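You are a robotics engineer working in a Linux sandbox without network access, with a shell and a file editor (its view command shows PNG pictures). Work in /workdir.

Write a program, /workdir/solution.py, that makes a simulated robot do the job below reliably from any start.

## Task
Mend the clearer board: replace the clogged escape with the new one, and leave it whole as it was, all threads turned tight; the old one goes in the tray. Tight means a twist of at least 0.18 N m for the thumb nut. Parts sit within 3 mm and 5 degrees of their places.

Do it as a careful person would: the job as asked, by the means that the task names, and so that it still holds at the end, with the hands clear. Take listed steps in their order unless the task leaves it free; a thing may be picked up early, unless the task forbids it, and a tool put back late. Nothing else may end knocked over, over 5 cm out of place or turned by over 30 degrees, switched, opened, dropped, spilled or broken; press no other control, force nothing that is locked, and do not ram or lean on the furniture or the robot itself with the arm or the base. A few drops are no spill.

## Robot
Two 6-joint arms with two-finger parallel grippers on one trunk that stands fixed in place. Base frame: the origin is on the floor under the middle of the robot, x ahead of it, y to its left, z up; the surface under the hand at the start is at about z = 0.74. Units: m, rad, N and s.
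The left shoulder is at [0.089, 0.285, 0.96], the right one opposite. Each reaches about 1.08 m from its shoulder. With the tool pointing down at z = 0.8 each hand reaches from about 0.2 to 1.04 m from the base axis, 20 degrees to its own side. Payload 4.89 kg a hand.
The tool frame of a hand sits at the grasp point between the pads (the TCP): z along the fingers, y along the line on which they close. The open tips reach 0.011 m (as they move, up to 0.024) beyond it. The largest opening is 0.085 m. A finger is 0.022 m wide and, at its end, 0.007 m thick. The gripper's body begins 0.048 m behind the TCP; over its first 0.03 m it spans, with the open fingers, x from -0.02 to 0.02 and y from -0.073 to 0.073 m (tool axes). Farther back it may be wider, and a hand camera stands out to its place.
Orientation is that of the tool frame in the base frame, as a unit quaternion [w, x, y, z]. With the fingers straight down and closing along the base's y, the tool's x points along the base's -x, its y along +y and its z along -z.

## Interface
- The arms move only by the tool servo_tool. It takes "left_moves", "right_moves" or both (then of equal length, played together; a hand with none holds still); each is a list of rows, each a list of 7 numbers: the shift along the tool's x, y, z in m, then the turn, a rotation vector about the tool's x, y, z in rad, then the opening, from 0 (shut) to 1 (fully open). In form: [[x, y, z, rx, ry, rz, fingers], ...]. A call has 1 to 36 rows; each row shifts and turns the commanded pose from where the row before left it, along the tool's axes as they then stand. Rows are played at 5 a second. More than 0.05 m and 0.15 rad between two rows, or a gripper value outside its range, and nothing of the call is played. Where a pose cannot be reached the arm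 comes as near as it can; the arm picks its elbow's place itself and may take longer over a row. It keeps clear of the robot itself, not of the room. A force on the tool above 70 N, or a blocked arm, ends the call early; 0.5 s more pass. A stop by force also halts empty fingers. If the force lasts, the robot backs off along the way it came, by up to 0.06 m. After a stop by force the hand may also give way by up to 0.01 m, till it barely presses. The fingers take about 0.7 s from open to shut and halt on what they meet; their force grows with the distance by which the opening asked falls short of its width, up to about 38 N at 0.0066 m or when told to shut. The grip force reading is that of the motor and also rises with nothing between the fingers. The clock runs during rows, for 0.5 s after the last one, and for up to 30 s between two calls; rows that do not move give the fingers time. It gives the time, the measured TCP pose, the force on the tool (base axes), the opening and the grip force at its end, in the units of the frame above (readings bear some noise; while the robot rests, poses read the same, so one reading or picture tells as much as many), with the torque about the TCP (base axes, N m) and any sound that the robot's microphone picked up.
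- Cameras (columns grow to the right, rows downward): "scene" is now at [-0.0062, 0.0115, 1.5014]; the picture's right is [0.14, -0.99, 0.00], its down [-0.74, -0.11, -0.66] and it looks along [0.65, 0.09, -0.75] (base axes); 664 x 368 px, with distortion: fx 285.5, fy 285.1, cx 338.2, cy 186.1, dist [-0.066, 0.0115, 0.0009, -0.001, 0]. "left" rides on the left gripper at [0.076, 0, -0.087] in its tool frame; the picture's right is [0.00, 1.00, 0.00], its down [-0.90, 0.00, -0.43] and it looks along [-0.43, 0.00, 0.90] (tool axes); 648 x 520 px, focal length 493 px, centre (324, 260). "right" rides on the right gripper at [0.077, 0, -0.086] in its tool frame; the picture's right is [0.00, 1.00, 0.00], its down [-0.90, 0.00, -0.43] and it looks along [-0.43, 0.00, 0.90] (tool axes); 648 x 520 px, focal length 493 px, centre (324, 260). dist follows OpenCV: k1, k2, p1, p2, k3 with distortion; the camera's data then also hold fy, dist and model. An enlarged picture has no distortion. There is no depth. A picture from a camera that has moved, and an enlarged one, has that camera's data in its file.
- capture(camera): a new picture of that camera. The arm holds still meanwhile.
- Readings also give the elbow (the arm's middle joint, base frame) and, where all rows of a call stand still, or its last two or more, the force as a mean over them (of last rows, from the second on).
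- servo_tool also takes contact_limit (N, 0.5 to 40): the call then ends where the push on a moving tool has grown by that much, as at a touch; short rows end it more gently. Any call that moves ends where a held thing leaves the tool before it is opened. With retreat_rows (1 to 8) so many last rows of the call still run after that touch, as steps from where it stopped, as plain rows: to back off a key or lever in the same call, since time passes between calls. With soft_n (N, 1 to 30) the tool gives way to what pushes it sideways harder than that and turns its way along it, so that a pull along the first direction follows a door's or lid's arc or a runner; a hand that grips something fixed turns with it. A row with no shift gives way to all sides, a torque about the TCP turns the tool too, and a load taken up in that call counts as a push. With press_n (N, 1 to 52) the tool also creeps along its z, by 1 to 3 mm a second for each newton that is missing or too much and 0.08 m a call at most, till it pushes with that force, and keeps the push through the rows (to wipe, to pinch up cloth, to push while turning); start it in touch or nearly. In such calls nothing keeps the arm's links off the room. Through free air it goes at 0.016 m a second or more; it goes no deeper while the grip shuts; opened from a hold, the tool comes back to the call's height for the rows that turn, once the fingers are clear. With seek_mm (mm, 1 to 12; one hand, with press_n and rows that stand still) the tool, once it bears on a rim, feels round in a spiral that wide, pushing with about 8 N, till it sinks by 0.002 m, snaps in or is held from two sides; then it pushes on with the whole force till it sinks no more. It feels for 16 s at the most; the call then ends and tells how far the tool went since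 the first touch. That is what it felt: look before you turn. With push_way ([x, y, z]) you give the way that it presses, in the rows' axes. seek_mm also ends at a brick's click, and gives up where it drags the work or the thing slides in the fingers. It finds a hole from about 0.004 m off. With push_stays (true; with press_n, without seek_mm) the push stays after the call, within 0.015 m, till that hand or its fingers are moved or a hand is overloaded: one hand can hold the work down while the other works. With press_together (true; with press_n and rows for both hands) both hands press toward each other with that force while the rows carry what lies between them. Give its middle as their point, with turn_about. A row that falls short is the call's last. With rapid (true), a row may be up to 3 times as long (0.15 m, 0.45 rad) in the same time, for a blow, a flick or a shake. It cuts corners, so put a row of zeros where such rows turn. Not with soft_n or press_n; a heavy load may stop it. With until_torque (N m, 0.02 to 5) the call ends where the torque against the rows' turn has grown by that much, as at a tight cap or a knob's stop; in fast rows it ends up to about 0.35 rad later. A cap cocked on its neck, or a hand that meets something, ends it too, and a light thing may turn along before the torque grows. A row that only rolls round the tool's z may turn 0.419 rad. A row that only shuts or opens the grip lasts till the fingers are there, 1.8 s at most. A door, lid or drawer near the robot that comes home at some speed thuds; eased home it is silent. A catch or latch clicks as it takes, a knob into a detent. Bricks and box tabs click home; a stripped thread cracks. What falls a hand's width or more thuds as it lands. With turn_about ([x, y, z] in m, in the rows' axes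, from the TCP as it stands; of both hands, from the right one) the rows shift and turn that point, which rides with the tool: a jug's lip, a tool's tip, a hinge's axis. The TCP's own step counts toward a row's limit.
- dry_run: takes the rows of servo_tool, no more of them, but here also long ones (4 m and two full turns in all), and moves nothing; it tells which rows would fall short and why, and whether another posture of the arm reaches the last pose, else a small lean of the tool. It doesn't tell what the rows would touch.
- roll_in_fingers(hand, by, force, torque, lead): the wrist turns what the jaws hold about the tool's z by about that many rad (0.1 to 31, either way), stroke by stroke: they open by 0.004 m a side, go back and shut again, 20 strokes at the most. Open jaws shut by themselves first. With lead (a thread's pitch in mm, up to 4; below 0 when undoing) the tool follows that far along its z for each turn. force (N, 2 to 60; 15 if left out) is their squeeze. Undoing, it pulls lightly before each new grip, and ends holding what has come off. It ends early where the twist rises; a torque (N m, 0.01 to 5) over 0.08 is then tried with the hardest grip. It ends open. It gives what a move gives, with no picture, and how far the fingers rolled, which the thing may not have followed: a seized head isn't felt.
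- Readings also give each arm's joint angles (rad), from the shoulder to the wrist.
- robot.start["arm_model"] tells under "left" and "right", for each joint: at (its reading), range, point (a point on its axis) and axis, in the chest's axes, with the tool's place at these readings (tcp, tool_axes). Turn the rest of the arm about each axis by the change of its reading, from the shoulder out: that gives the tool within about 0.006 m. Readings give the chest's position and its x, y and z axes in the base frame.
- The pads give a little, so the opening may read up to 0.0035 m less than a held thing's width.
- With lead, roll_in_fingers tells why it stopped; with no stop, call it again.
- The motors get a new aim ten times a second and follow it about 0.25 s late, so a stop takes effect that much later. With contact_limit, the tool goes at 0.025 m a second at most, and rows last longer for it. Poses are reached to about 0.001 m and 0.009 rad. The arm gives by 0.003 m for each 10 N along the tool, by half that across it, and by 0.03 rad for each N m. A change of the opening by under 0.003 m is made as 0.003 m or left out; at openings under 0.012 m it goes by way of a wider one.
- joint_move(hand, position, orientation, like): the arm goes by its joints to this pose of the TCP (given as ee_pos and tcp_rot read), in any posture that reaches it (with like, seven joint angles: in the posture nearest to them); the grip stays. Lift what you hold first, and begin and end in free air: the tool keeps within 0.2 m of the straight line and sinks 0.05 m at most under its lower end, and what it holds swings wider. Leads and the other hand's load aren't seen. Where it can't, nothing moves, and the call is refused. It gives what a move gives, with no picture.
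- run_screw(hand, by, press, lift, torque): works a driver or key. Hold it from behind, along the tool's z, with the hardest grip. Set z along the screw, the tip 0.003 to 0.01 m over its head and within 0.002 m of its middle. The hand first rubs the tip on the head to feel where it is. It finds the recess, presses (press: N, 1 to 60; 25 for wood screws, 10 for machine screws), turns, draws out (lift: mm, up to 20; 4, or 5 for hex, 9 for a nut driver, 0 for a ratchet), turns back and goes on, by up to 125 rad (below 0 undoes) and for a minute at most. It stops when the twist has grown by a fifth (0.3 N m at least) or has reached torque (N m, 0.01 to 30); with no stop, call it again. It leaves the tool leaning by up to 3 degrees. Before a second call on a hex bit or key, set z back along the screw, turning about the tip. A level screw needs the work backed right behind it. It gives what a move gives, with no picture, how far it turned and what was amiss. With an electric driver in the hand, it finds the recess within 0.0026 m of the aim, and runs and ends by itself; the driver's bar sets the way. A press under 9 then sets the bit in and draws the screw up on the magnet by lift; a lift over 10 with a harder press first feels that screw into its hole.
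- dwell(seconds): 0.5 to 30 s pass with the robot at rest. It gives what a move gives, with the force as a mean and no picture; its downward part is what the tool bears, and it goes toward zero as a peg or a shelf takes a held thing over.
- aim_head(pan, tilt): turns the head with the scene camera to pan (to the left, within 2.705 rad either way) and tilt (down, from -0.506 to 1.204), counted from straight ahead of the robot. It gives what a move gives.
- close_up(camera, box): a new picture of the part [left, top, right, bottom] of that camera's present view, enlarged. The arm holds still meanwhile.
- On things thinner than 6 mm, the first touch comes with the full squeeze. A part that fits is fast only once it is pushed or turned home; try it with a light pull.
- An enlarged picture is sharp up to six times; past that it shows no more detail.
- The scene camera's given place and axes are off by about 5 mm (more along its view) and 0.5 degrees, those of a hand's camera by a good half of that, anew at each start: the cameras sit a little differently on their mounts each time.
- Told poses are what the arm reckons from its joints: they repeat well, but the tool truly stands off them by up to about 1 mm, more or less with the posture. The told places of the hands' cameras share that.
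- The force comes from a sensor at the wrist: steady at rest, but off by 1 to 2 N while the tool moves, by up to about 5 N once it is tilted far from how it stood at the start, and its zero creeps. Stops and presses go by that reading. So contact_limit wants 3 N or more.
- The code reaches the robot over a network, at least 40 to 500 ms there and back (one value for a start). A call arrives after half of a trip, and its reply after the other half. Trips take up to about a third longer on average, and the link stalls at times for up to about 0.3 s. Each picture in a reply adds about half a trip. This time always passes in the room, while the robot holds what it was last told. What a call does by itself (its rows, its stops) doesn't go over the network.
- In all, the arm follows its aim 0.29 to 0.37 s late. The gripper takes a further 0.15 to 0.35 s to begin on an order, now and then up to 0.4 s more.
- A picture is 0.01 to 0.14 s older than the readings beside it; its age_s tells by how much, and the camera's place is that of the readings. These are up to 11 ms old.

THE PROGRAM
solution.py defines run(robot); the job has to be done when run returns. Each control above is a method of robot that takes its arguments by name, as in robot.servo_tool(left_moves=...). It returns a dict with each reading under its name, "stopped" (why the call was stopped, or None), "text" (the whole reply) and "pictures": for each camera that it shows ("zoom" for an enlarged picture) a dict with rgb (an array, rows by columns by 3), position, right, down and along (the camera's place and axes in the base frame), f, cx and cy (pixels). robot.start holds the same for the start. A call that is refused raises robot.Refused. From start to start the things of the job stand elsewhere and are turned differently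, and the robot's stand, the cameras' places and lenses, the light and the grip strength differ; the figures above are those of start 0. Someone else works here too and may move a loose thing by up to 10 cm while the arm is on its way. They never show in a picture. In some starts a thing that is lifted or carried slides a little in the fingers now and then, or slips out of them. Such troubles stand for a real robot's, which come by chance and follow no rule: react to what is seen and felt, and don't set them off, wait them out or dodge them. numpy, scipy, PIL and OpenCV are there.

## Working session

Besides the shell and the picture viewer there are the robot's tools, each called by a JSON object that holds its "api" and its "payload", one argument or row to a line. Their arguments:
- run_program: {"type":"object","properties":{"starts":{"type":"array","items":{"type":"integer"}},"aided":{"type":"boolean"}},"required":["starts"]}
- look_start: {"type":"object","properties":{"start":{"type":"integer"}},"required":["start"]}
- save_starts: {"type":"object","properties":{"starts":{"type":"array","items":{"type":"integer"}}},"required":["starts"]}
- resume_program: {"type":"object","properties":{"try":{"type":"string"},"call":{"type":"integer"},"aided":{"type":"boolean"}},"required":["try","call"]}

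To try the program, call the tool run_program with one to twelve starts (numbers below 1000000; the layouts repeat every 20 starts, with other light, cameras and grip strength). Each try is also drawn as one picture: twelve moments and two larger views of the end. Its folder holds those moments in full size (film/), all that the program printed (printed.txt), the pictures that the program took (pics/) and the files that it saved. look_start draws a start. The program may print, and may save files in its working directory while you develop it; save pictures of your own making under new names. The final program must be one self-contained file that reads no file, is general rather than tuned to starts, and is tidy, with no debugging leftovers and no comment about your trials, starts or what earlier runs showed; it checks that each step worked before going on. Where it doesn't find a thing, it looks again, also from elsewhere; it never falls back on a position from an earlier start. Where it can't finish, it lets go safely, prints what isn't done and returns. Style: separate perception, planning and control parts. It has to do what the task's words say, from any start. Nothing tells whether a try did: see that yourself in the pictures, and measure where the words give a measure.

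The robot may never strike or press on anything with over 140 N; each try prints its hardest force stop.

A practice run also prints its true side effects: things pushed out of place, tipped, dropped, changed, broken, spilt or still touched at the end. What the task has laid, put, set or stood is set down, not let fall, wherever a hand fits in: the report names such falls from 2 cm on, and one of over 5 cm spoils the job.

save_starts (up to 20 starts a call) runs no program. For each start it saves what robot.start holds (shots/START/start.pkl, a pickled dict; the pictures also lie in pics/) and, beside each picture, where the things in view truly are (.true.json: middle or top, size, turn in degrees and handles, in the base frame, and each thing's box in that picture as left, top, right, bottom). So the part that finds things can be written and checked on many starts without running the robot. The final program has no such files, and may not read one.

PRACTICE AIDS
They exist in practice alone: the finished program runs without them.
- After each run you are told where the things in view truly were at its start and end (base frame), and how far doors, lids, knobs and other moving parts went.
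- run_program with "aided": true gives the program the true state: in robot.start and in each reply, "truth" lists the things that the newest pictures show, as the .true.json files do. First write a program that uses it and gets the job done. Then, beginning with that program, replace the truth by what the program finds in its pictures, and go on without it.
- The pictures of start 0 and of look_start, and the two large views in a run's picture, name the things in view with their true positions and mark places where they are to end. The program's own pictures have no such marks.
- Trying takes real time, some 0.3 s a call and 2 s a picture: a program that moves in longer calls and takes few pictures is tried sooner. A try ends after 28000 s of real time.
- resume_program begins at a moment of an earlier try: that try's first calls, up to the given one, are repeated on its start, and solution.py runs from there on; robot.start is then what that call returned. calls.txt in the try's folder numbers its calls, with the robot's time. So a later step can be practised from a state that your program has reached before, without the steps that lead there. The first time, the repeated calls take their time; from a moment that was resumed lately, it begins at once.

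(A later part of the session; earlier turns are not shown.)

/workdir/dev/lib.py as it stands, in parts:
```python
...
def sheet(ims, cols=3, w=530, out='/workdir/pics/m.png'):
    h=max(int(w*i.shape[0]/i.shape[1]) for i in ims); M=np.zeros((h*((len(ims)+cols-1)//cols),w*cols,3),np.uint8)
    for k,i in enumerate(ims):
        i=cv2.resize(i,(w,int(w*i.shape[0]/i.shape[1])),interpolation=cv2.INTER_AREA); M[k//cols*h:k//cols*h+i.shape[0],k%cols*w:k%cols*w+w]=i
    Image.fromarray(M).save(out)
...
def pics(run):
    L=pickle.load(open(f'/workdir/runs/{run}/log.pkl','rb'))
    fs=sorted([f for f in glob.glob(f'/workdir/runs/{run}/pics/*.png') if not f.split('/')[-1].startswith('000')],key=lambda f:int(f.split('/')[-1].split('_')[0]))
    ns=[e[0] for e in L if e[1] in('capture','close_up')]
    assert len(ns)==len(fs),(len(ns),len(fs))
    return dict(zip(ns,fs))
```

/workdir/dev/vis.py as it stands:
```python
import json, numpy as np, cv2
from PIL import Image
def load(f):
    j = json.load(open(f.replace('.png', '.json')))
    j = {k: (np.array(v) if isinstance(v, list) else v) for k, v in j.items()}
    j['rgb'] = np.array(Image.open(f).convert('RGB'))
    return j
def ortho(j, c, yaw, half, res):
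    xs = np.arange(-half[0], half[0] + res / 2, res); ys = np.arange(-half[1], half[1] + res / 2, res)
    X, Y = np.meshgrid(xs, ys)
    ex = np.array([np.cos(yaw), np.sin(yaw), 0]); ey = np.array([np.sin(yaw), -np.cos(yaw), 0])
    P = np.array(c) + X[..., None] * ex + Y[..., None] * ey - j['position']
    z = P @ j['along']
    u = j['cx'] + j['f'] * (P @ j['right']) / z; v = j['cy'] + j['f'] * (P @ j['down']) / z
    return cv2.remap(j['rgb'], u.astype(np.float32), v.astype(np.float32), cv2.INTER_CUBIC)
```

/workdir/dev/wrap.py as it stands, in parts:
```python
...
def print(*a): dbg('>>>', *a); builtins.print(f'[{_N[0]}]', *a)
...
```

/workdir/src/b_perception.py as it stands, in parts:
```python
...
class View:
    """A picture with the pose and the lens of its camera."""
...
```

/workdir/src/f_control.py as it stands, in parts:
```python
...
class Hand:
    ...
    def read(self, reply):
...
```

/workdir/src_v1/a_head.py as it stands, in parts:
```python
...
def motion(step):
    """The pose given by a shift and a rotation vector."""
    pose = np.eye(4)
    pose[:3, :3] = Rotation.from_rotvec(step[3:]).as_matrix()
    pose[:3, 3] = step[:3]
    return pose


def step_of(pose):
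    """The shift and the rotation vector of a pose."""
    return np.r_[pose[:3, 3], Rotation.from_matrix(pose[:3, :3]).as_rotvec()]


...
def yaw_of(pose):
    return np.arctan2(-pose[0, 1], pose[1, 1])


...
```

```bash
cd /workdir && cat > dev/t6.py <<'EOF'
exec(open('/workdir/dev/lib.py').read())
run=sys.argv[1]
L=[e for e in pickle.load(open(f'/workdir/runs/{run}/log.pkl','rb')) if e[1]!='find']; F=pics(run)
def tcp(r,s='left'):
    w,x,y,z=r[s+'_tcp_rot']; return motion(np.r_[r[s+'_ee_pos'],Rotation.from_quat([x,y,z,w]).as_rotvec()])
prev=None
for n,name,kw,r in L:
    if name in('capture','close_up') and kw['camera']=='left':
        v=View(load(F[n]))
        own=tcp(r) if 'left_ee_pos' in r else None
        print(n,name,'settle',None if own is None else (own-prev)[:3,3]*1e3,'cam in tool',step_of(inv(own if own is not None else prev)@v.told)*1e3, 'yaw %.0f'%np.degrees(yaw_of(prev)))
    if name=='servo_tool': prev=tcp(r)
EOF
python3 dev/t6.py 013_start14 | head -24; grep mount runs/014_start*/dbg.txt; grep -h "check_grasp" runs/014_start3/dbg.txt runs/014_start0/dbg.txt; grep "BORE.* 80[0-9]\.[0-9] " runs/014_start3/dbg.txt | cut -c1-170
```

```text
32 capture settle None cam in tool [  76.0721   -1.1277  -87.3968 -347.0674 -349.4321 1540.8617] yaw -8
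34 capture settle None cam in tool [  76.1991   -0.9435  -87.0968 -347.1246 -349.9156 1540.623 ] yaw -8
36 capture settle None cam in tool [  76.0524   -1.0653  -87.3381 -348.0815 -350.1901 1540.6113] yaw -8
38 capture settle None cam in tool [  77.4516   -0.2746  -86.9553 -348.2013 -348.6228 1540.4068] yaw 61
40 capture settle None cam in tool [  75.3795   -0.5419  -87.044  -351.3021 -350.9007 1538.0067] yaw -76
42 capture settle None cam in tool [  76.0059   -0.7336  -87.3421 -346.5745 -347.9599 1540.1405] yaw -8
44 capture settle None cam in tool [  76.0567   -1.0098  -86.8903 -347.8712 -350.1065 1538.6486] yaw -8
46 capture settle None cam in tool [  75.828    -1.3661  -87.1846 -348.496  -347.6091 1538.3442] yaw -8
48 capture settle None cam in tool [  76.1036   -1.3203  -87.064  -348.1107 -348.2501 1540.5053] yaw -8
50 capture settle None cam in tool [  76.168    -1.0388  -87.317  -347.2154 -347.3139 1540.6521] yaw -8
96 capture settle None cam in tool [  76.486     0.9743  -87.3844 -349.9704 -346.832  1540.6762] yaw 155
105 capture settle None cam in tool [  76.0908   -1.2195  -87.5225 -346.3466 -347.5479 1538.4213] yaw -8
111 capture settle None cam in tool [  76.1284   -0.745   -87.3521 -347.0653 -347.3863 1541.0683] yaw -8
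120 capture settle None cam in tool [  76.0634   -1.1929  -87.0459 -347.6737 -349.4132 1540.7802] yaw -8
126 capture settle None cam in tool [  75.9827   -1.394   -87.5042 -347.4716 -347.8345 1539.2921] yaw -8
129 capture settle None cam in tool [  76.1875   -1.1598  -87.0452 -348.3562 -349.3049 1539.5686] yaw -8
135 capture settle None cam in tool [  76.4741   -0.9695  -87.1595 -348.0424 -350.9577 1539.293 ] yaw -8
183 capture settle None cam in tool [  76.5041   -1.0249  -87.0655 -348.5053 -348.0101 1540.4045] yaw -8
195 capture settle None cam in tool [  76.224    -0.937   -87.1912 -346.5174 -350.4842 1541.6807] yaw -8
202 capture settle None cam in tool [  76.249    -1.0917  -87.0479 -348.6783 -349.0362 1540.6574] yaw -8
208 capture settle None cam in tool [  76.2663   -1.2661  -87.185  -346.8562 -349.0436 1540.2741] yaw -8
216 capture settle None cam in tool [  76.1498   -1.3048  -87.2564 -348.5102 -348.7127 1539.3253] yaw -8
runs/014_start0/dbg.txt:[38] mount 8 [-2.09  4.48 -4.66  0.95 -6.74 -3.08] (672.7 134.9 771.6 | 105.5 tilt 0.0) rms 0.32
runs/014_start0/dbg.txt:[57] mount 8 [-1.    1.79  4.5   0.34 -4.14  0.35] (673.5 136.8 773.2 | 105.6 tilt 0.0) rms 0.31
runs/014_start14/dbg.txt:[29] mount 8 [ 0.84 -0.74 -2.42  2.6   3.63  1.5 ] (761.6 131.3 772.6 | 82.3 tilt 0.0) rms 0.35
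runs/014_start14/dbg.txt:[48] mount 8 [-0.9  -0.41 -5.28 -2.83  3.32  0.45] (762.9 131.0 773.4 | 82.3 tilt 0.0) rms 0.38
runs/014_start14/dbg.txt:[300]    l t612 14 rows {'until_torque': 0.1} [770.8 178.5 803.7] j7 -0.187 F [1.6, -1.0, 0.2] Tz -0.11 w 0.0252 39.8 stopped in row 11 (left hand): the torque grew by the amount asked 
runs/014_start14/dbg.txt:[301]    l t613 4 rows {'until_torque': 0.1} [770.8 178.5 803.6] j7 -0.255 F [0.4, -0.2, -0.2] Tz -0.11 w 0.0252 40.1 stopped in row 2 (left hand): the torque grew by the amount asked 
runs/014_start14/dbg.txt:[302]    l t614 4 rows {'until_torque': 0.1} [770.9 178.5 803.6] j7 -0.298 F [0.6, -0.1, -0.1] Tz -0.12 w 0.0252 39.8 stopped in row 2 (left hand): the torque grew by the amount asked 
runs/014_start14/dbg.txt:[303]    l t615 4 rows {'until_torque': 0.1} [770.9 178.5 803.6] j7 -0.298 F [0.5, 0.4, 0.5] Tz -0.15 w 0.0252 39.2 stopped in row 2 (left hand): the torque grew by the amount asked 
runs/014_start14/dbg.txt:[307]    l t622 14 rows {'until_torque': 0.1} [770.9 178.5 802.7] j7 2.716 F [0.8, 0.1, 0.4] Tz -0.21 w 0.0252 39.8 stopped in row 2 (left hand): the torque grew by the amount asked 
runs/014_start14/dbg.txt:[308]    l t623 14 rows {'until_torque': 0.1} [770.9 178.5 802.7] j7 2.735 F [0.9, -0.2, 0.4] Tz -0.21 w 0.0252 40.0 stopped in row 2 (left hand): the torque grew by the amount asked 
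runs/014_start14/dbg.txt:[309]    l t624 14 rows {'until_torque': 0.1} [771.  178.5 802.7] j7 2.697 F [0.5, 0.2, 0.2] Tz -0.23 w 0.0252 39.2 stopped in row 2 (left hand): the torque grew by the amount asked 
runs/014_start14/dbg.txt:[310]    l t625 14 rows {'until_torque': 0.1} [771.  178.5 802.7] j7 2.693 F [1.1, 0.1, 0.2] Tz -0.26 w 0.0252 39.6 stopped in row 2 (left hand): the torque grew by the amount asked 
runs/014_start14/dbg.txt:[314]    l t630 14 rows {'until_torque': 0.1} [771.  178.5 802.8] j7 2.789 F [0.9, 0.9, 0.5] Tz -0.18 w 0.0252 39.3 stopped in row 2 (left hand): the torque grew by the amount asked 
runs/014_start14/dbg.txt:[315]    l t630 14 rows {'until_torque': 0.1} [771.1 178.5 802.8] j7 2.744 F [0.3, -0.3, 1.1] Tz -0.18 w 0.0252 39.7 stopped in row 2 (left hand): the torque grew by the amount asked 
runs/014_start14/dbg.txt:[316]    l t632 14 rows {'until_torque': 0.1} [771.1 178.4 802.8] j7 2.747 F [1.8, 0.2, 0.0] Tz -0.21 w 0.0252 39.7 stopped in row 2 (left hand): the torque grew by the amount asked 
runs/014_start14/dbg.txt:[317]    l t632 14 rows {'until_torque': 0.1} [771.1 178.4 802.8] j7 2.697 F [1.0, -0.1, 0.6] Tz -0.23 w 0.0252 39.7 stopped in row 2 (left hand): the torque grew by the amount asked 
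runs/014_start14/dbg.txt:[321]    l t638 14 rows {'until_torque': 0.1} [771.1 178.4 802.9] j7 2.745 F [0.0, -0.3, 1.2] Tz -0.22 w 0.0252 40.3 stopped in row 3 (left hand): the torque grew by the amount asked 
runs/014_start14/dbg.txt:[322]    l t638 14 rows {'until_torque': 0.1} [771.2 178.4 802.9] j7 2.716 F [0.1, 0.2, 0.2] Tz -0.22 w 0.0252 40.6 stopped in row 2 (left hand): the torque grew by the amount asked 
runs/014_start14/dbg.txt:[323]    l t639 14 rows {'until_torque': 0.1} [771.2 178.3 802.8] j7 2.667 F [0.7, 0.1, -0.1] Tz -0.25 w 0.0252 40.3 stopped in row 2 (left hand): the torque grew by the amount asked 
runs/014_start14/dbg.txt:[324]    l t640 14 rows {'until_torque': 0.1} [771.2 178.3 802.8] j7 2.679 F [0.8, 0.6, 0.4] Tz -0.26 w 0.0252 39.6 stopped in row 2 (left hand): the torque grew by the amount asked 
runs/014_start14/dbg.txt:[328]    l t645 14 rows {'until_torque': 0.1} [771.2 178.4 802.9] j7 2.817 F [1.5, 0.8, 0.0] Tz -0.16 w 0.0252 40.1 stopped in row 2 (left hand): the torque grew by the amount asked 
runs/014_start14/dbg.txt:[329]    l t646 14 rows {'until_torque': 0.1} [771.2 178.3 802.9] j7 2.763 F [1.3, -0.5, -0.2] Tz -0.18 w 0.0252 40.0 stopped in row 2 (left hand): the torque grew by the amount asked 
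runs/014_start14/dbg.txt:[330]    l t647 14 rows {'until_torque': 0.1} [771.2 178.3 802.9] j7 2.77 F [0.7, 0.8, 0.6] Tz -0.2 w 0.0252 39.2 stopped in row 2 (left hand): the torque grew by the amount asked 
runs/014_start14/dbg.txt:[331]    l t648 14 rows {'until_torque': 0.1} [771.3 178.3 802.9] j7 2.719 F [0.8, -0.3, 0.6] Tz -0.22 w 0.0252 39.6 stopped in row 2 (left hand): the torque grew by the amount asked 
runs/014_start14/dbg.txt:[335]    l t653 14 rows {'until_torque': 0.1} [771.3 178.3 803. ] j7 2.761 F [0.1, 0.9, 0.8] Tz -0.21 w 0.0252 39.5 stopped in row 2 (left hand): the torque grew by the amount asked 
runs/014_start14/dbg.txt:[336]    l t654 14 rows {'until_torque': 0.1} [771.3 178.3 803. ] j7 2.726 F [0.0, 0.9, 0.7] Tz -0.2 w 0.0252 39.5 stopped in row 2 (left hand): the torque grew by the amount asked 
runs/014_start14/dbg.txt:[337]    l t655 14 rows {'until_torque': 0.1} [771.3 178.3 803. ] j7 2.721 F [0.9, -0.2, 0.4] Tz -0.24 w 0.0252 39.4 stopped in row 2 (left hand): the torque grew by the amount asked 
runs/014_start14/dbg.txt:[338]    l t656 14 rows {'until_torque': 0.1} [771.3 178.2 802.9] j7 2.697 F [0.1, 0.4, 0.4] Tz -0.26 w 0.0252 39.9 stopped in row 2 (left hand): the torque grew by the amount asked 
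runs/014_start14/dbg.txt:[342]    l t661 14 rows {'until_torque': 0.1} [771.4 178.2 803. ] j7 2.697 F [0.7, 0.3, 1.2] Tz -0.26 w 0.0252 39.5 stopped in row 3 (left hand): the torque grew by the amount asked 
runs/014_start14/dbg.txt:[343]    l t662 14 rows {'until_torque': 0.1} [771.4 178.1 803. ] j7 2.663 F [0.6, 0.4, 0.1] Tz -0.26 w 0.0252 40.1 stopped in row 2 (left hand): the torque grew by the amount asked 
runs/014_start14/dbg.txt:[344]    l t663 14 rows {'until_torque': 0.1} [771.4 178.1 803. ] j7 2.62 F [-0.3, 0.1, -0.2] Tz -0.3 w 0.0252 39.7 stopped in row 2 (left hand): the torque grew by the amount asked 
runs/014_start14/dbg.txt:[345]    l t664 14 rows {'until_torque': 0.1} [771.4 178.1 802.9] j7 2.621 F [0.2, 0.0, -0.4] Tz -0.34 w 0.0252 39.8 stopped in row 2 (left hand): the torque grew by the amount asked 
runs/014_start14/dbg.txt:[349]    l t669 14 rows {'until_torque': 0.1} [771.6 178.3 803.2] j7 2.829 F [0.4, 0.8, 0.1] Tz -0.21 w 0.0255 39.7 stopped in row 2 (left hand): the torque grew by the amount asked 
runs/014_start14/dbg.txt:[350]    l t670 14 rows {'until_torque': 0.1} [771.6 178.2 803.2] j7 2.758 F [-0.2, -1.0, 0.6] Tz -0.2 w 0.0252 39.6 stopped in row 2 (left hand): the torque grew by the amount asked 
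runs/014_start14/dbg.txt:[351]    l t671 14 rows {'until_torque': 0.1} [771.6 178.2 803.2] j7 2.721 F [0.4, -0.5, 0.3] Tz -0.2 w 0.0252 40.0 stopped in row 2 (left hand): the torque grew by the amount asked 
runs/014_start14/dbg.txt:[352]    l t672 14 rows {'until_torque': 0.1} [771.6 178.2 803.2] j7 2.716 F [0.2, 0.0, 0.5] Tz -0.24 w 0.0252 39.7 stopped in row 2 (left hand): the torque grew by the amount asked 
runs/014_start14/dbg.txt:[356]    l t677 14 rows {'until_torque': 0.1} [771.6 178.1 803.3] j7 2.719 F [0.1, 0.4, 0.5] Tz -0.23 w 0.0252 39.5 stopped in row 3 (left hand): the torque grew by the amount asked 
runs/014_start14/dbg.txt:[357]    l t678 14 rows {'until_torque': 0.1} [771.6 178.1 803.3] j7 2.693 F [-0.2, 0.8, 0.1] Tz -0.25 w 0.0252 39.8 stopped in row 2 (left hand): the torque grew by the amount asked 
runs/014_start14/dbg.txt:[358]    l t679 14 rows {'until_torque': 0.1} [771.6 178.1 803.2] j7 2.681 F [0.1, -0.3, -0.3] Tz -0.27 w 0.0252 39.5 stopped in row 2 (left hand): the torque grew by the amount asked 
runs/014_start14/dbg.txt:[359]    l t680 14 rows {'until_torque': 0.1} [771.6 178.1 803.2] j7 2.649 F [0.6, 0.5, 0.0] Tz -0.29 w 0.0252 40.3 stopped in row 2 (left hand): the torque grew by the amount asked 
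runs/014_start14/dbg.txt:[363]    l t685 14 rows {'until_torque': 0.1} [771.7 178.1 803.3] j7 2.824 F [1.1, 0.6, 0.1] Tz -0.18 w 0.0252 40.0 stopped in row 2 (left hand): the torque grew by the amount asked 
runs/014_start14/dbg.txt:[364]    l t686 14 rows {'until_torque': 0.1} [771.6 178.1 803.3] j7 2.789 F [-0.3, 0.3, 1.0] Tz -0.17 w 0.0252 39.5 stopped in row 2 (left hand): the torque grew by the amount asked 
runs/014_start14/dbg.txt:[365]    l t687 14 rows {'until_torque': 0.1} [771.6 178.1 803.3] j7 2.731 F [-0.1, -0.3, 0.0] Tz -0.19 w 0.0252 39.1 stopped in row 2 (left hand): the torque grew by the amount asked 
runs/014_start14/dbg.txt:[366]    l t688 14 rows {'until_torque': 0.1} [771.6 178.1 803.3] j7 2.745 F [0.3, -0.1, -0.2] Tz -0.2 w 0.0252 40.0 stopped in row 2 (left hand): the torque grew by the amount asked 
runs/014_start14/dbg.txt:[370]    l t693 14 rows {'until_torque': 0.1} [771.6 178.  803.4] j7 2.773 F [0.2, -0.2, 1.4] Tz -0.19 w 0.0252 39.5 stopped in row 2 (left hand): the torque grew by the amount asked 
runs/014_start14/dbg.txt:[371]    l t694 14 rows {'until_torque': 0.1} [771.6 178.  803.3] j7 2.723 F [0.5, 0.4, 0.6] Tz -0.19 w 0.0252 39.8 stopped in row 2 (left hand): the torque grew by the amount asked 
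runs/014_start14/dbg.txt:[372]    l t695 14 rows {'until_torque': 0.1} [771.7 178.  803.3] j7 2.735 F [1.1, 0.1, 0.0] Tz -0.22 w 0.0252 40.1 stopped in row 2 (left hand): the torque grew by the amount asked 
runs/014_start14/dbg.txt:[373]    l t696 14 rows {'until_torque': 0.1} [771.6 178.  803.3] j7 2.683 F [0.5, 0.3, 0.5] Tz -0.24 w 0.0252 39.9 stopped in row 2 (left hand): the torque grew by the amount asked 
runs/014_start14/dbg.txt:[377]    l t701 14 rows {'until_torque': 0.1} [771.6 177.9 803.3] j7 2.69 F [0.4, 0.4, 0.5] Tz -0.25 w 0.0252 39.6 stopped in row 3 (left hand): the torque grew by the amount asked 
runs/014_start14/dbg.txt:[378]    l t702 14 rows {'until_torque': 0.1} [771.7 177.9 803.3] j7 2.698 F [-0.1, 0.5, 0.2] Tz -0.24 w 0.0252 39.8 stopped in row 2 (left hand): the torque grew by the amount asked 
runs/014_start14/dbg.txt:[379]    l t703 14 rows {'until_torque': 0.1} [771.7 177.9 803.3] j7 2.672 F [1.2, 0.4, 0.0] Tz -0.27 w 0.0252 39.1 stopped in row 2 (left hand): the torque grew by the amount asked 
runs/014_start14/dbg.txt:[380]    l t704 14 rows {'until_torque': 0.1} [771.7 177.9 803.3] j7 2.663 F [1.3, 0.0, 0.9] Tz -0.29 w 0.0252 40.3 stopped in row 2 (left hand): the torque grew by the amount asked 
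runs/014_start14/dbg.txt:[384]    l t709 14 rows {'until_torque': 0.1} [771.7 177.9 803.4] j7 2.779 F [0.8, 0.6, 0.8] Tz -0.15 w 0.0252 40.2 stopped in row 2 (left hand): the torque grew by the amount asked 
runs/014_start14/dbg.txt:[385]    l t710 14 rows {'until_torque': 0.1} [771.7 177.9 803.4] j7 2.8 F [-0.3, 0.0, 0.4] Tz -0.18 w 0.0252 40.0 stopped in row 2 (left hand): the torque grew by the amount asked 
runs/014_start14/dbg.txt:[386]    l t711 14 rows {'until_torque': 0.1} [771.7 177.9 803.4] j7 2.745 F [-0.1, -0.1, 0.0] Tz -0.17 w 0.0252 39.1 stopped in row 2 (left hand): the torque grew by the amount asked 
runs/014_start14/dbg.txt:[387]    l t712 14 rows {'until_torque': 0.1} [771.7 177.9 803.4] j7 2.759 F [-0.4, -0.6, 0.7] Tz -0.19 w 0.0252 39.7 stopped in row 2 (left hand): the torque grew by the amount asked 
runs/014_start14/dbg.txt:[391]    l t716 14 rows {'until_torque': 0.1} [771.7 177.8 803.4] j7 2.745 F [0.9, 0.8, 0.7] Tz -0.18 w 0.0252 40.1 stopped in row 2 (left hand): the torque grew by the amount asked 
runs/014_start14/dbg.txt:[392]    l t717 14 rows {'until_torque': 0.1} [771.7 177.8 803.4] j7 2.758 F [0.8, -0.9, 0.0] Tz -0.2 w 0.0252 40.2 stopped in row 2 (left hand): the torque grew by the amount asked 
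runs/014_start14/dbg.txt:[393]    l t718 14 rows {'until_torque': 0.1} [771.7 177.8 803.4] j7 2.733 F [0.6, 0.2, 0.9] Tz -0.23 w 0.0252 39.3 stopped in row 2 (left hand): the torque grew by the amount asked 
runs/014_start14/dbg.txt:[394]    l t719 14 rows {'until_torque': 0.1} [771.7 177.8 803.4] j7 2.724 F [0.5, 0.2, 0.9] Tz -0.22 w 0.0252 39.8 stopped in row 2 (left hand): the torque grew by the amount asked 
runs/014_start14/dbg.txt:[398]    l t724 14 rows {'until_torque': 0.1} [771.9 177.8 802.7] j7 2.667 F [0.8, -0.3, 1.1] Tz -0.22 w 0.0252 40.0 stopped in row 3 (left hand): the torque grew by the amount asked 
runs/014_start14/dbg.txt:[399]    l t725 14 rows {'until_torque': 0.1} [771.9 177.9 802.7] j7 2.712 F [-0.2, -0.2, 0.6] Tz -0.23 w 0.0252 39.9 stopped in row 2 (left hand): the torque grew by the amount asked 
runs/014_start14/dbg.txt:[400]    l t726 14 rows {'until_torque': 0.1} [771.9 177.8 802.7] j7 2.656 F [0.8, -0.2, -0.1] Tz -0.25 w 0.0252 39.5 stopped in row 2 (left hand): the torque grew by the amount asked 
< truncated lines 86-175 >
... asked 
runs/014_start14/dbg.txt:[560]    l t906 14 rows {'until_torque': 0.1} [771.2 176.  802.7] j7 2.744 F [0.0, 0.2, -1.1] Tz -0.18 w 0.0252 39.2 stopped in row 2 (left hand): the torque grew by the amount asked 
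runs/014_start14/dbg.txt:[561]    l t907 14 rows {'until_torque': 0.1} [771.2 176.  802.7] j7 2.754 F [-0.4, 0.4, 0.6] Tz -0.2 w 0.0252 39.7 stopped in row 2 (left hand): the torque grew by the amount asked 
runs/014_start14/dbg.txt:[562]    l t908 14 rows {'until_torque': 0.1} [771.2 175.9 802.7] j7 2.707 F [-0.3, -0.2, -0.3] Tz -0.21 w 0.0252 40.0 stopped in row 2 (left hand): the torque grew by the amount asked 
runs/014_start14/dbg.txt:[566]    l t913 14 rows {'until_torque': 0.1} [771.1 175.8 802.8] j7 2.683 F [-0.2, -0.6, 0.1] Tz -0.21 w 0.0252 40.0 stopped in row 3 (left hand): the torque grew by the amount asked 
runs/014_start14/dbg.txt:[567]    l t914 14 rows {'until_torque': 0.1} [771.2 175.9 802.8] j7 2.728 F [1.0, -0.5, 0.1] Tz -0.22 w 0.0252 40.8 stopped in row 2 (left hand): the torque grew by the amount asked 
runs/014_start14/dbg.txt:[568]    l t915 14 rows {'until_torque': 0.1} [771.1 175.8 802.8] j7 2.674 F [-0.2, -0.3, 0.2] Tz -0.26 w 0.0252 39.6 stopped in row 2 (left hand): the torque grew by the amount asked 
runs/014_start14/dbg.txt:[569]    l t916 14 rows {'until_torque': 0.1} [771.1 175.8 802.8] j7 2.688 F [0.5, 0.0, -0.4] Tz -0.26 w 0.0252 39.1 stopped in row 2 (left hand): the torque grew by the amount asked 
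runs/014_start14/dbg.txt:[573]    l t921 14 rows {'until_torque': 0.1} [771.2 175.9 802.9] j7 2.81 F [1.3, -0.8, 0.3] Tz -0.15 w 0.0252 39.7 stopped in row 2 (left hand): the torque grew by the amount asked 
runs/014_start14/dbg.txt:[574]    l t922 14 rows {'until_torque': 0.1} [771.1 175.8 802.9] j7 2.756 F [0.8, -0.5, -0.1] Tz -0.16 w 0.0252 39.8 stopped in row 2 (left hand): the torque grew by the amount asked 
runs/014_start14/dbg.txt:[575]    l t922 14 rows {'until_torque': 0.1} [771.2 175.8 802.9] j7 2.763 F [0.0, -0.5, 0.2] Tz -0.2 w 0.0252 39.5 stopped in row 2 (left hand): the torque grew by the amount asked 
runs/014_start14/dbg.txt:[576]    l t923 14 rows {'until_torque': 0.1} [771.1 175.8 802.8] j7 2.724 F [0.7, -0.1, 0.1] Tz -0.21 w 0.0252 39.2 stopped in row 2 (left hand): the torque grew by the amount asked 
runs/014_start14/dbg.txt:[580]    l t928 14 rows {'until_torque': 0.1} [771.1 175.7 802.9] j7 2.77 F [1.1, -0.6, 0.0] Tz -0.19 w 0.0252 39.3 stopped in row 2 (left hand): the torque grew by the amount asked 
runs/014_start14/dbg.txt:[581]    l t929 14 rows {'until_torque': 0.1} [771.1 175.7 802.9] j7 2.731 F [-0.1, 0.3, -0.2] Tz -0.22 w 0.0252 39.8 stopped in row 2 (left hand): the torque grew by the amount asked 
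runs/014_start14/dbg.txt:[582]    l t930 14 rows {'until_torque': 0.1} [771.1 175.7 802.9] j7 2.728 F [-0.5, 0.3, 0.1] Tz -0.23 w 0.0252 39.8 stopped in row 2 (left hand): the torque grew by the amount asked 
runs/014_start14/dbg.txt:[583]    l t931 14 rows {'until_torque': 0.1} [771.1 175.6 802.9] j7 2.69 F [0.3, -0.6, 0.2] Tz -0.23 w 0.0252 39.4 stopped in row 2 (left hand): the torque grew by the amount asked 
runs/014_start14/dbg.txt:[587]    l t936 14 rows {'until_torque': 0.1} [771.  175.6 802.9] j7 2.697 F [0.2, 0.0, -0.2] Tz -0.24 w 0.0252 40.1 stopped in row 3 (left hand): the torque grew by the amount asked 
runs/014_start14/dbg.txt:[588]    l t937 14 rows {'until_torque': 0.1} [771.  175.5 802.9] j7 2.663 F [0.6, -1.2, 0.0] Tz -0.27 w 0.0252 39.9 stopped in row 2 (left hand): the torque grew by the amount asked 
runs/014_start14/dbg.txt:[589]    l t938 14 rows {'until_torque': 0.1} [771.  175.5 802.9] j7 2.663 F [0.7, -0.3, 0.6] Tz -0.28 w 0.0252 39.6 stopped in row 2 (left hand): the torque grew by the amount asked 
runs/014_start14/dbg.txt:[590]    l t939 14 rows {'until_torque': 0.1} [771.  175.4 802.9] j7 2.628 F [1.0, 0.2, 0.0] Tz -0.33 w 0.0252 40.0 stopped in row 2 (left hand): the torque grew by the amount asked 
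runs/014_start14/dbg.txt:[594]    l t944 14 rows {'until_torque': 0.1} [771.1 175.5 803. ] j7 2.805 F [0.6, 0.9, -0.3] Tz -0.16 w 0.0252 39.8 stopped in row 2 (left hand): the torque grew by the amount asked 
runs/014_start14/dbg.txt:[595]    l t946 14 rows {'until_torque': 0.1} [771.1 175.5 803. ] j7 2.806 F [-0.1, -0.6, -0.3] Tz -0.17 w 0.0252 39.3 stopped in row 2 (left hand): the torque grew by the amount asked 
runs/014_start14/dbg.txt:[596]    l t946 14 rows {'until_torque': 0.1} [771.  175.4 803. ] j7 2.759 F [0.4, -0.9, -0.3] Tz -0.18 w 0.0252 39.9 stopped in row 2 (left hand): the torque grew by the amount asked 
runs/014_start14/dbg.txt:[597]    l t947 14 rows {'until_torque': 0.1} [771.  175.4 803. ] j7 2.754 F [-0.3, -0.7, 0.2] Tz -0.2 w 0.0252 40.0 stopped in row 2 (left hand): the torque grew by the amount asked 
runs/014_start14/dbg.txt:[601]    l t952 14 rows {'until_torque': 0.1} [771.  175.1 802.9] j7 2.735 F [0.4, 0.2, 0.0] Tz -0.18 w 0.0252 40.1 stopped in row 2 (left hand): the torque grew by the amount asked 
runs/014_start14/dbg.txt:[602]    l t954 14 rows {'until_torque': 0.1} [771.  175.1 802.9] j7 2.763 F [0.0, -0.7, 0.3] Tz -0.2 w 0.0252 39.5 stopped in row 2 (left hand): the torque grew by the amount asked 
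runs/014_start14/dbg.txt:[603]    l t954 14 rows {'until_torque': 0.1} [770.9 175.1 802.9] j7 2.702 F [0.7, -0.6, -0.5] Tz -0.24 w 0.0252 40.2 stopped in row 2 (left hand): the torque grew by the amount asked 
runs/014_start14/dbg.txt:[604]    l t955 14 rows {'until_torque': 0.1} [770.9 175.1 802.9] j7 2.714 F [-0.2, -0.9, 0.5] Tz -0.23 w 0.0252 40.1 stopped in row 2 (left hand): the torque grew by the amount asked 
runs/014_start14/dbg.txt:[608]    l t960 14 rows {'until_torque': 0.1} [770.9 175.  802.9] j7 2.73 F [0.6, 0.5, 0.1] Tz -0.22 w 0.0252 39.6 stopped in row 3 (left hand): the torque grew by the amount asked 
runs/014_start14/dbg.txt:[609]    l t961 14 rows {'until_torque': 0.1} [770.9 175.  802.9] j7 2.691 F [-0.7, 0.1, 0.0] Tz -0.24 w 0.0252 39.5 stopped in row 2 (left hand): the torque grew by the amount asked 
runs/014_start14/dbg.txt:[610]    l t962 14 rows {'until_torque': 0.1} [770.8 174.9 802.9] j7 2.646 F [0.6, -0.3, -0.3] Tz -0.29 w 0.0252 40.0 stopped in row 2 (left hand): the torque grew by the amount asked 
runs/014_start14/dbg.txt:[611]    l t963 14 rows {'until_torque': 0.1} [770.9 174.9 802.9] j7 2.655 F [0.3, -0.3, -0.1] Tz -0.3 w 0.0252 40.6 stopped in row 2 (left hand): the torque grew by the amount asked 
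runs/014_start14/dbg.txt:[615]    l t968 14 rows {'until_torque': 0.1} [771. 175. 803.] j7 2.831 F [0.1, -0.6, -0.1] Tz -0.19 w 0.0252 40.4 stopped in row 2 (left hand): the torque grew by the amount asked 
runs/014_start14/dbg.txt:[616]    l t969 14 rows {'until_torque': 0.1} [770.9 174.9 803. ] j7 2.784 F [-0.5, -0.2, -0.3] Tz -0.18 w 0.0252 39.7 stopped in row 2 (left hand): the torque grew by the amount asked 
runs/014_start14/dbg.txt:[617]    l t970 14 rows {'until_torque': 0.1} [770.8 174.9 803. ] j7 2.742 F [0.4, 0.1, -0.2] Tz -0.2 w 0.0252 39.5 stopped in row 2 (left hand): the torque grew by the amount asked 
runs/014_start14/dbg.txt:[618]    l t971 14 rows {'until_torque': 0.1} [770.9 174.9 803. ] j7 2.744 F [1.1, 0.0, -0.8] Tz -0.2 w 0.0252 39.3 stopped in row 2 (left hand): the torque grew by the amount asked 
runs/014_start14/dbg.txt:[622]    l t976 14 rows {'until_torque': 0.1} [770.8 174.8 803. ] j7 2.721 F [0.5, -0.2, -0.4] Tz -0.17 w 0.0252 39.6 stopped in row 2 (left hand): the torque grew by the amount asked 
runs/014_start14/dbg.txt:[623]    l t977 14 rows {'until_torque': 0.1} [770.8 174.8 803. ] j7 2.754 F [1.0, 0.9, -0.4] Tz -0.2 w 0.0252 39.8 stopped in row 2 (left hand): the torque grew by the amount asked 
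runs/014_start14/dbg.txt:[624]    l t978 14 rows {'until_torque': 0.1} [770.8 174.8 803. ] j7 2.704 F [-0.3, 0.5, 0.3] Tz -0.23 w 0.0252 39.4 stopped in row 2 (left hand): the torque grew by the amount asked 
runs/014_start14/dbg.txt:[625]    l t979 14 rows {'until_torque': 0.1} [770.8 174.8 803. ] j7 2.716 F [0.8, -0.2, -0.3] Tz -0.23 w 0.0252 39.7 stopped in row 2 (left hand): the torque grew by the amount asked 
runs/014_start14/dbg.txt:[629]    l t984 14 rows {'until_torque': 0.1} [770.7 174.7 803.1] j7 2.724 F [0.5, -0.6, -0.1] Tz -0.21 w 0.0252 39.6 stopped in row 3 (left hand): the torque grew by the amount asked 
runs/014_start14/dbg.txt:[630]    l t985 14 rows {'until_torque': 0.1} [770.7 174.7 803.1] j7 2.684 F [-1.0, 0.1, 0.0] Tz -0.24 w 0.0252 38.9 stopped in row 2 (left hand): the torque grew by the amount asked 
runs/014_start14/dbg.txt:[631]    l t986 14 rows {'until_torque': 0.1} [770.7 174.7 803.1] j7 2.691 F [-0.2, -0.5, -0.5] Tz -0.26 w 0.0252 39.6 stopped in row 2 (left hand): the torque grew by the amount asked 
runs/014_start14/dbg.txt:[632]    l t987 14 rows {'until_torque': 0.1} [770.7 174.6 803. ] j7 2.655 F [1.3, -0.5, -0.2] Tz -0.29 w 0.0252 40.0 stopped in row 2 (left hand): the torque grew by the amount asked 
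runs/014_start14/dbg.txt:[636]    l t992 14 rows {'until_torque': 0.1} [770.8 174.7 803.2] j7 2.815 F [0.6, -0.5, 0.2] Tz -0.16 w 0.0252 39.7 stopped in row 2 (left hand): the torque grew by the amount asked 
runs/014_start14/dbg.txt:[637]    l t993 14 rows {'until_torque': 0.1} [770.8 174.7 803.2] j7 2.808 F [-0.4, -0.5, 0.4] Tz -0.17 w 0.0252 39.8 stopped in row 2 (left hand): the torque grew by the amount asked 
runs/014_start14/dbg.txt:[638]    l t994 14 rows {'until_torque': 0.1} [770.8 174.6 803.2] j7 2.768 F [0.3, -0.5, -0.5] Tz -0.19 w 0.0252 39.8 stopped in row 2 (left hand): the torque grew by the amount asked 
runs/014_start14/dbg.txt:[639]    l t995 14 rows {'until_torque': 0.1} [770.8 174.6 803.1] j7 2.761 F [1.1, -0.7, -0.5] Tz -0.21 w 0.0252 39.8 stopped in row 2 (left hand): the torque grew by the amount asked 
runs/014_start14/dbg.txt:[643]    l t1000 14 rows {'until_torque': 0.1} [770.9 174.6 803.2] j7 2.758 F [0.0, 0.6, 0.9] Tz -0.17 w 0.0252 39.4 stopped in row 2 (left hand): the torque grew by the amount asked 
runs/014_start14/dbg.txt:[644]    l t1001 14 rows {'until_torque': 0.1} [770.9 174.6 803.2] j7 2.779 F [-0.2, -0.8, 0.6] Tz -0.18 w 0.0252 39.9 stopped in row 2 (left hand): the torque grew by the amount asked 
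runs/014_start14/dbg.txt:[645]    l t1002 14 rows {'until_torque': 0.1} [770.8 174.6 803.2] j7 2.73 F [0.3, -0.4, -0.2] Tz -0.22 w 0.0252 40.2 stopped in row 2 (left hand): the torque grew by the amount asked 
runs/014_start14/dbg.txt:[646]    l t1003 14 rows {'until_torque': 0.1} [770.8 174.6 803.2] j7 2.731 F [0.3, -0.4, -0.2] Tz -0.22 w 0.0252 39.8 stopped in row 2 (left hand): the torque grew by the amount asked 
runs/014_start14/dbg.txt:[650]    l t1008 14 rows {'until_torque': 0.1} [770.8 174.5 803.3] j7 2.744 F [-0.6, 0.5, 0.3] Tz -0.21 w 0.0252 39.4 stopped in row 2 (left hand): the torque grew by the amount asked 
runs/014_start14/dbg.txt:[651]    l t1009 14 rows {'until_torque': 0.1} [770.8 174.5 803.3] j7 2.754 F [-0.7, -0.4, 1.1] Tz -0.2 w 0.0252 39.2 stopped in row 2 (left hand): the torque grew by the amount asked 
runs/014_start14/dbg.txt:[652]    l t1010 14 rows {'until_torque': 0.1} [770.8 174.5 803.2] j7 2.719 F [0.2, -0.1, -0.4] Tz -0.23 w 0.0252 39.6 stopped in row 2 (left hand): the torque grew by the amount asked 
runs/014_start14/dbg.txt:[653]    l t1011 14 rows {'until_torque': 0.1} [770.8 174.5 803.2] j7 2.716 F [0.7, -0.1, -0.5] Tz -0.24 w 0.0252 39.4 stopped in row 2 (left hand): the torque grew by the amount asked 
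runs/014_start14/dbg.txt:[657]    l t1015 14 rows {'until_torque': 0.1} [770.8 174.5 803.3] j7 2.768 F [0.2, 0.1, -0.2] Tz -0.15 w 0.0252 40.0 stopped in row 2 (left hand): the torque grew by the amount asked 
runs/014_start14/dbg.txt:[658]    l t1016 14 rows {'until_torque': 0.1} [770.8 174.5 803.3] j7 2.789 F [-0.6, 0.0, 0.5] Tz -0.17 w 0.0252 39.4 stopped in row 2 (left hand): the torque grew by the amount asked 
runs/014_start14/dbg.txt:[659]    l t1017 14 rows {'until_torque': 0.1} [770.7 174.5 803.3] j7 2.745 F [0.2, -0.1, -0.2] Tz -0.19 w 0.0252 39.8 stopped in row 2 (left hand): the torque grew by the amount asked 
runs/014_start14/dbg.txt:[660]    l t1018 14 rows {'until_torque': 0.1} [770.8 174.5 803.3] j7 2.754 F [-0.2, 0.1, -0.3] Tz -0.19 w 0.0252 39.8 stopped in row 2 (left hand): the torque grew by the amount asked 
runs/014_start14/dbg.txt:[664]    l t1023 14 rows {'until_torque': 0.1} [770.5 173.9 803.3] j7 2.719 F [-1.9, 0.5, 5.8] Tz 0.0 w 0.0333 26.1 stopped in row 2 (left hand): the torque grew by the amount asked 
runs/014_start3/dbg.txt:[41] mount 8 [ 0.11  1.35  0.82 -0.98 -0.47  2.18] (423.3 49.1 772.7 | 89.6 tilt 0.0) rms 0.25
runs/014_start3/dbg.txt:[60] mount 8 [-0.93  1.22  1.88 -1.89 -0.2   5.77] (423.7 50.6 773.0 | 89.5 tilt 0.0) rms 0.31
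[184] check_grasp ('cover', array([ 0.66,  0.06, -0.52,  0.03,  0.21,  0.1 ]))
[201] check_grasp ('clogged escape', array([-1.4 , -1.73,  1.35, -0.24,  0.06, -0.13]))
[206] check_grasp ('clogged escape', array([-4.37, -1.58,  0.96, -0.26, -0.14, -0.1 ]))
[223] check_grasp ('new escape', array([-1.05,  0.68,  1.15,  0.14, -0.2 ,  0.19]))
[232] check_grasp ('new escape', array([ 0.54,  1.47,  1.13, -0.06, -0.39,  0.15]))
[246] check_grasp ('cover', array([0.43, 0.11, 0.09, 0.18, 0.19, 0.06]))
[253] check_grasp ('cover', array([0.62, 0.19, 0.08, 0.11, 0.19, 0.05]))
[181] check_grasp ('cover', array([-0.27, -0.49,  0.57, -0.1 ,  0.23,  0.03]))
[198] check_grasp ('clogged escape', array([-1.01, -0.17,  0.83, -0.06, -0.36,  0.03]))
[203] check_grasp ('clogged escape', array([-3.67, -0.8 ,  0.91, -0.17, -0.27,  0.02]))
[220] check_grasp ('new escape', array([-0.85, -0.58, -0.14,  0.09, -0.42, -0.06]))
[229] check_grasp ('new escape', array([-0.04,  1.4 ,  0.09,  0.18, -0.5 ,  0.02]))
[243] check_grasp ('cover', array([ 0.43, -0.21, -0.62,  0.03, -0.  ,  0.  ]))
[250] check_grasp ('cover', array([ 0.44, -0.36, -0.48, -0.01, -0.12,  0.03]))
[274]   find BORE_EDGES (413.6 117.5 806.2 | 129.6 tilt 0.1) [1.0, 1.0, 1.0, 1.0] (415.3 115.8 806.2 | 129.6 tilt 0.1)
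[298]   find BORE_EDGES (414.2 117.3 805.6 | 129.5 tilt 0.1) [1.0, 1.0, 1.0, 1.0] (416.8 116.1 805.6 | 129.5 tilt 0.1)
[322]   find BORE_EDGES (413.4 117.8 805.1 | 130.1 tilt 0.1) [1.0, 1.0, 1.0, 1.0] (415.9 116.3 805.1 | 130.1 tilt 0.1)
[346]   find BORE_EDGES (413.5 117.3 805.6 | 129.7 tilt 0.1) [1.0, 1.0, 1.0, 1.0] (415.4 116.2 805.6 | 129.7 tilt 0.1)
[370]   find BORE_EDGES (413.5 117.4 805.8 | 130.0 tilt 0.1) [1.0, 1.0, 1.0, 1.0] (416.8 116.3 805.8 | 130.0 tilt 0.1)
[394]   find BORE_EDGES (413.8 117.2 806.3 | 130.3 tilt 0.3) [1.0, 1.0, 1.0, 1.0] (416.7 116.3 806.3 | 130.3 tilt 0.3)
[418]   find BORE_EDGES (413.0 118.2 806.1 | 130.3 tilt 0.1) [1.0, 1.0, 1.0, 1.0] (416.0 117.1 806.1 | 130.3 tilt 0.1)
[442]   find BORE_EDGES (413.4 117.7 806.4 | 129.6 tilt 0.2) [1.0, 1.0, 1.0, 1.0] (415.9 116.4 806.4 | 129.6 tilt 0.2)
```

```bash
cd /workdir && cat > dev/t6.py <<'EOF'
exec(open('/workdir/dev/lib.py').read())
def tcp(r,s):
    w,x,y,z=r[s+'_tcp_rot']; return motion(np.r_[r[s+'_ee_pos'],Rotation.from_quat([x,y,z,w]).as_rotvec()])
np.set_printoptions(precision=2)
for run in sys.argv[1:]:
  L=[e for e in pickle.load(open(f'/workdir/runs/{run}/log.pkl','rb')) if e[1]!='find']; F=pics(run)
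  for side in ('left','right'):
    D=[]
    for n,name,kw,r in L:
        if name in('capture','close_up') and kw['camera']==side and name=='capture':
            D.append((prev,View(load(F[n])).told))
        if name=='servo_tool': prev=tcp(r,side)
    # cam - tcp = Rcam @ c + d
    A=np.concatenate([np.c_[c[:3,:3],np.eye(3)] for t,c in D]); b=np.concatenate([c[:3,3]-t[:3,3] for t,c in D])
    x=np.linalg.lstsq(A,b,rcond=None)[0]; res=(b-A@x).reshape(-1,3)*1e3
    R=D[0][0][:3,:3].T@D[0][1][:3,:3]
    print(run,side,len(D),'c',R@x[:3]*1e3,'d',x[3:]*1e3,'res sd',res.std(0),'max',np.abs(res).max(0),'span',np.ptp([t[:3,3] for t,c in D],axis=0))
EOF
python3 dev/t6.py 013_start0 013_start3 013_start14 2>&1 | tail -8; ls runs/012_start3 | head; cat runs/014_start3/pics/0[0-9][0-9]_left.json | head -c 700
```

```text
013_start0 left 22 c [ 76.43   0.07 -86.81] d [ 1.34 -0.12  0.41] res sd [0.2  0.16 0.16] max [0.4  0.39 0.27] span [0.09 0.14 0.1 ]
013_start0 right 9 c [ 77.32  -0.05 -85.63] d [ 0.74 -1.47  0.9 ] res sd [0.14 0.1  0.14] max [0.24 0.19 0.29] span [0.05 0.12 0.09]
013_start3 left 34 c [ 76.49  -0.03 -86.59] d [1.57 0.14 0.8 ] res sd [0.16 0.17 0.16] max [0.39 0.35 0.38] span [0.11 0.12 0.1 ]
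013_start3 right 9 c [ 76.73   0.18 -86.29] d [ 1.39 -1.49  0.47] res sd [0.16 0.11 0.16] max [0.33 0.14 0.34] span [0.05 0.12 0.09]
013_start14 left 22 c [ 76.15   0.21 -86.6 ] d [-0.18 -1.18  0.62] res sd [0.12 0.16 0.15] max [0.32 0.38 0.3 ] span [0.12 0.13 0.1 ]
013_start14 right 9 c [ 76.27   0.05 -86.43] d [-1.36 -0.83  0.19] res sd [0.14 0.17 0.23] max [0.26 0.32 0.49] span [0.05 0.08 0.09]
calls.txt
film
film.png
log.pkl
pics
printed.txt
solution.py
{"position": [0.5008, 0.3881, 1.1593], "right": [-0.0009, 1.0, -0.0019], "down": [0.9018, 0.0015, 0.4321], "along": [0.4321, -0.0013, -0.9018], "f": 493.0, "cx": 324.0, "cy": 260.0, "age_s": 0.013}{"position": [0.3392, 0.0499, 1.0091], "right": [0.0072, 1.0, -0.0003], "down": [0.9015, -0.0064, 0.4326], "along": [0.4326, -0.0034, -0.9016], "f": 493.0, "cx": 324.0, "cy": 260.0, "age_s": 0.022}{"position": [0.3472, 0.1121, 1.0094], "right": [0.0067, 1.0, -0.0004], "down": [0.9015, -0.0058, 0.4327], "along": [0.4326, -0.0032, -0.9015], "f": 493.0, "cx": 324.0, "cy": 260.0, "age_s": 0.023}{"position": [0.3475, -0.0093, 1.0097], "right": [-0.0013, 1.0, 0.0001], "down": [0.9032, 0.0012, 0.4292], "a
```

```bash
cd /workdir && cat >> dev/lib.py <<'EOF'
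def pics2(run):
    """call number -> picture file, by calls.txt"""
    fs=sorted([f for f in glob.glob(f'/workdir/runs/{run}/pics/*.png') if not f.split('/')[-1].startswith('000')],key=lambda f:int(f.split('/')[-1].split('_')[0]))
    ns=[int(l.split()[0].rstrip(':.')) for l in open(f'/workdir/runs/{run}/calls.txt') if 'capture' in l or 'close_up' in l]
    assert len(ns)==len(fs),(len(ns),len(fs))
    return dict(zip(ns,fs))
def show(items, cols=3, w=430):
    ims=[]
    for run,n in items:
        im=np.array(Image.open(pics2(run)[n]).convert('RGB')); cv2.putText(im,f'{run} {n}',(4,18),0,0.6,(0,255,255),1); ims.append(im)
    sheet(ims,cols,w)
EOF
head -5 runs/014_start0/calls.txt | cut -c1-150; python3 -c "
exec(open('dev/lib.py').read())
show([('014_start0',270),('014_start3',273),('014_start14',261),('014_start0',284),('014_start0',293),('014_start3',274),('014_start14',217),('014_start14',238),('014_start14',240)])"
```

```text
1 2.8 s servo_tool
2 7.2 s servo_tool
3 8.7 s aim_head
4 9.0 s capture
5 11.6 s close_up
```

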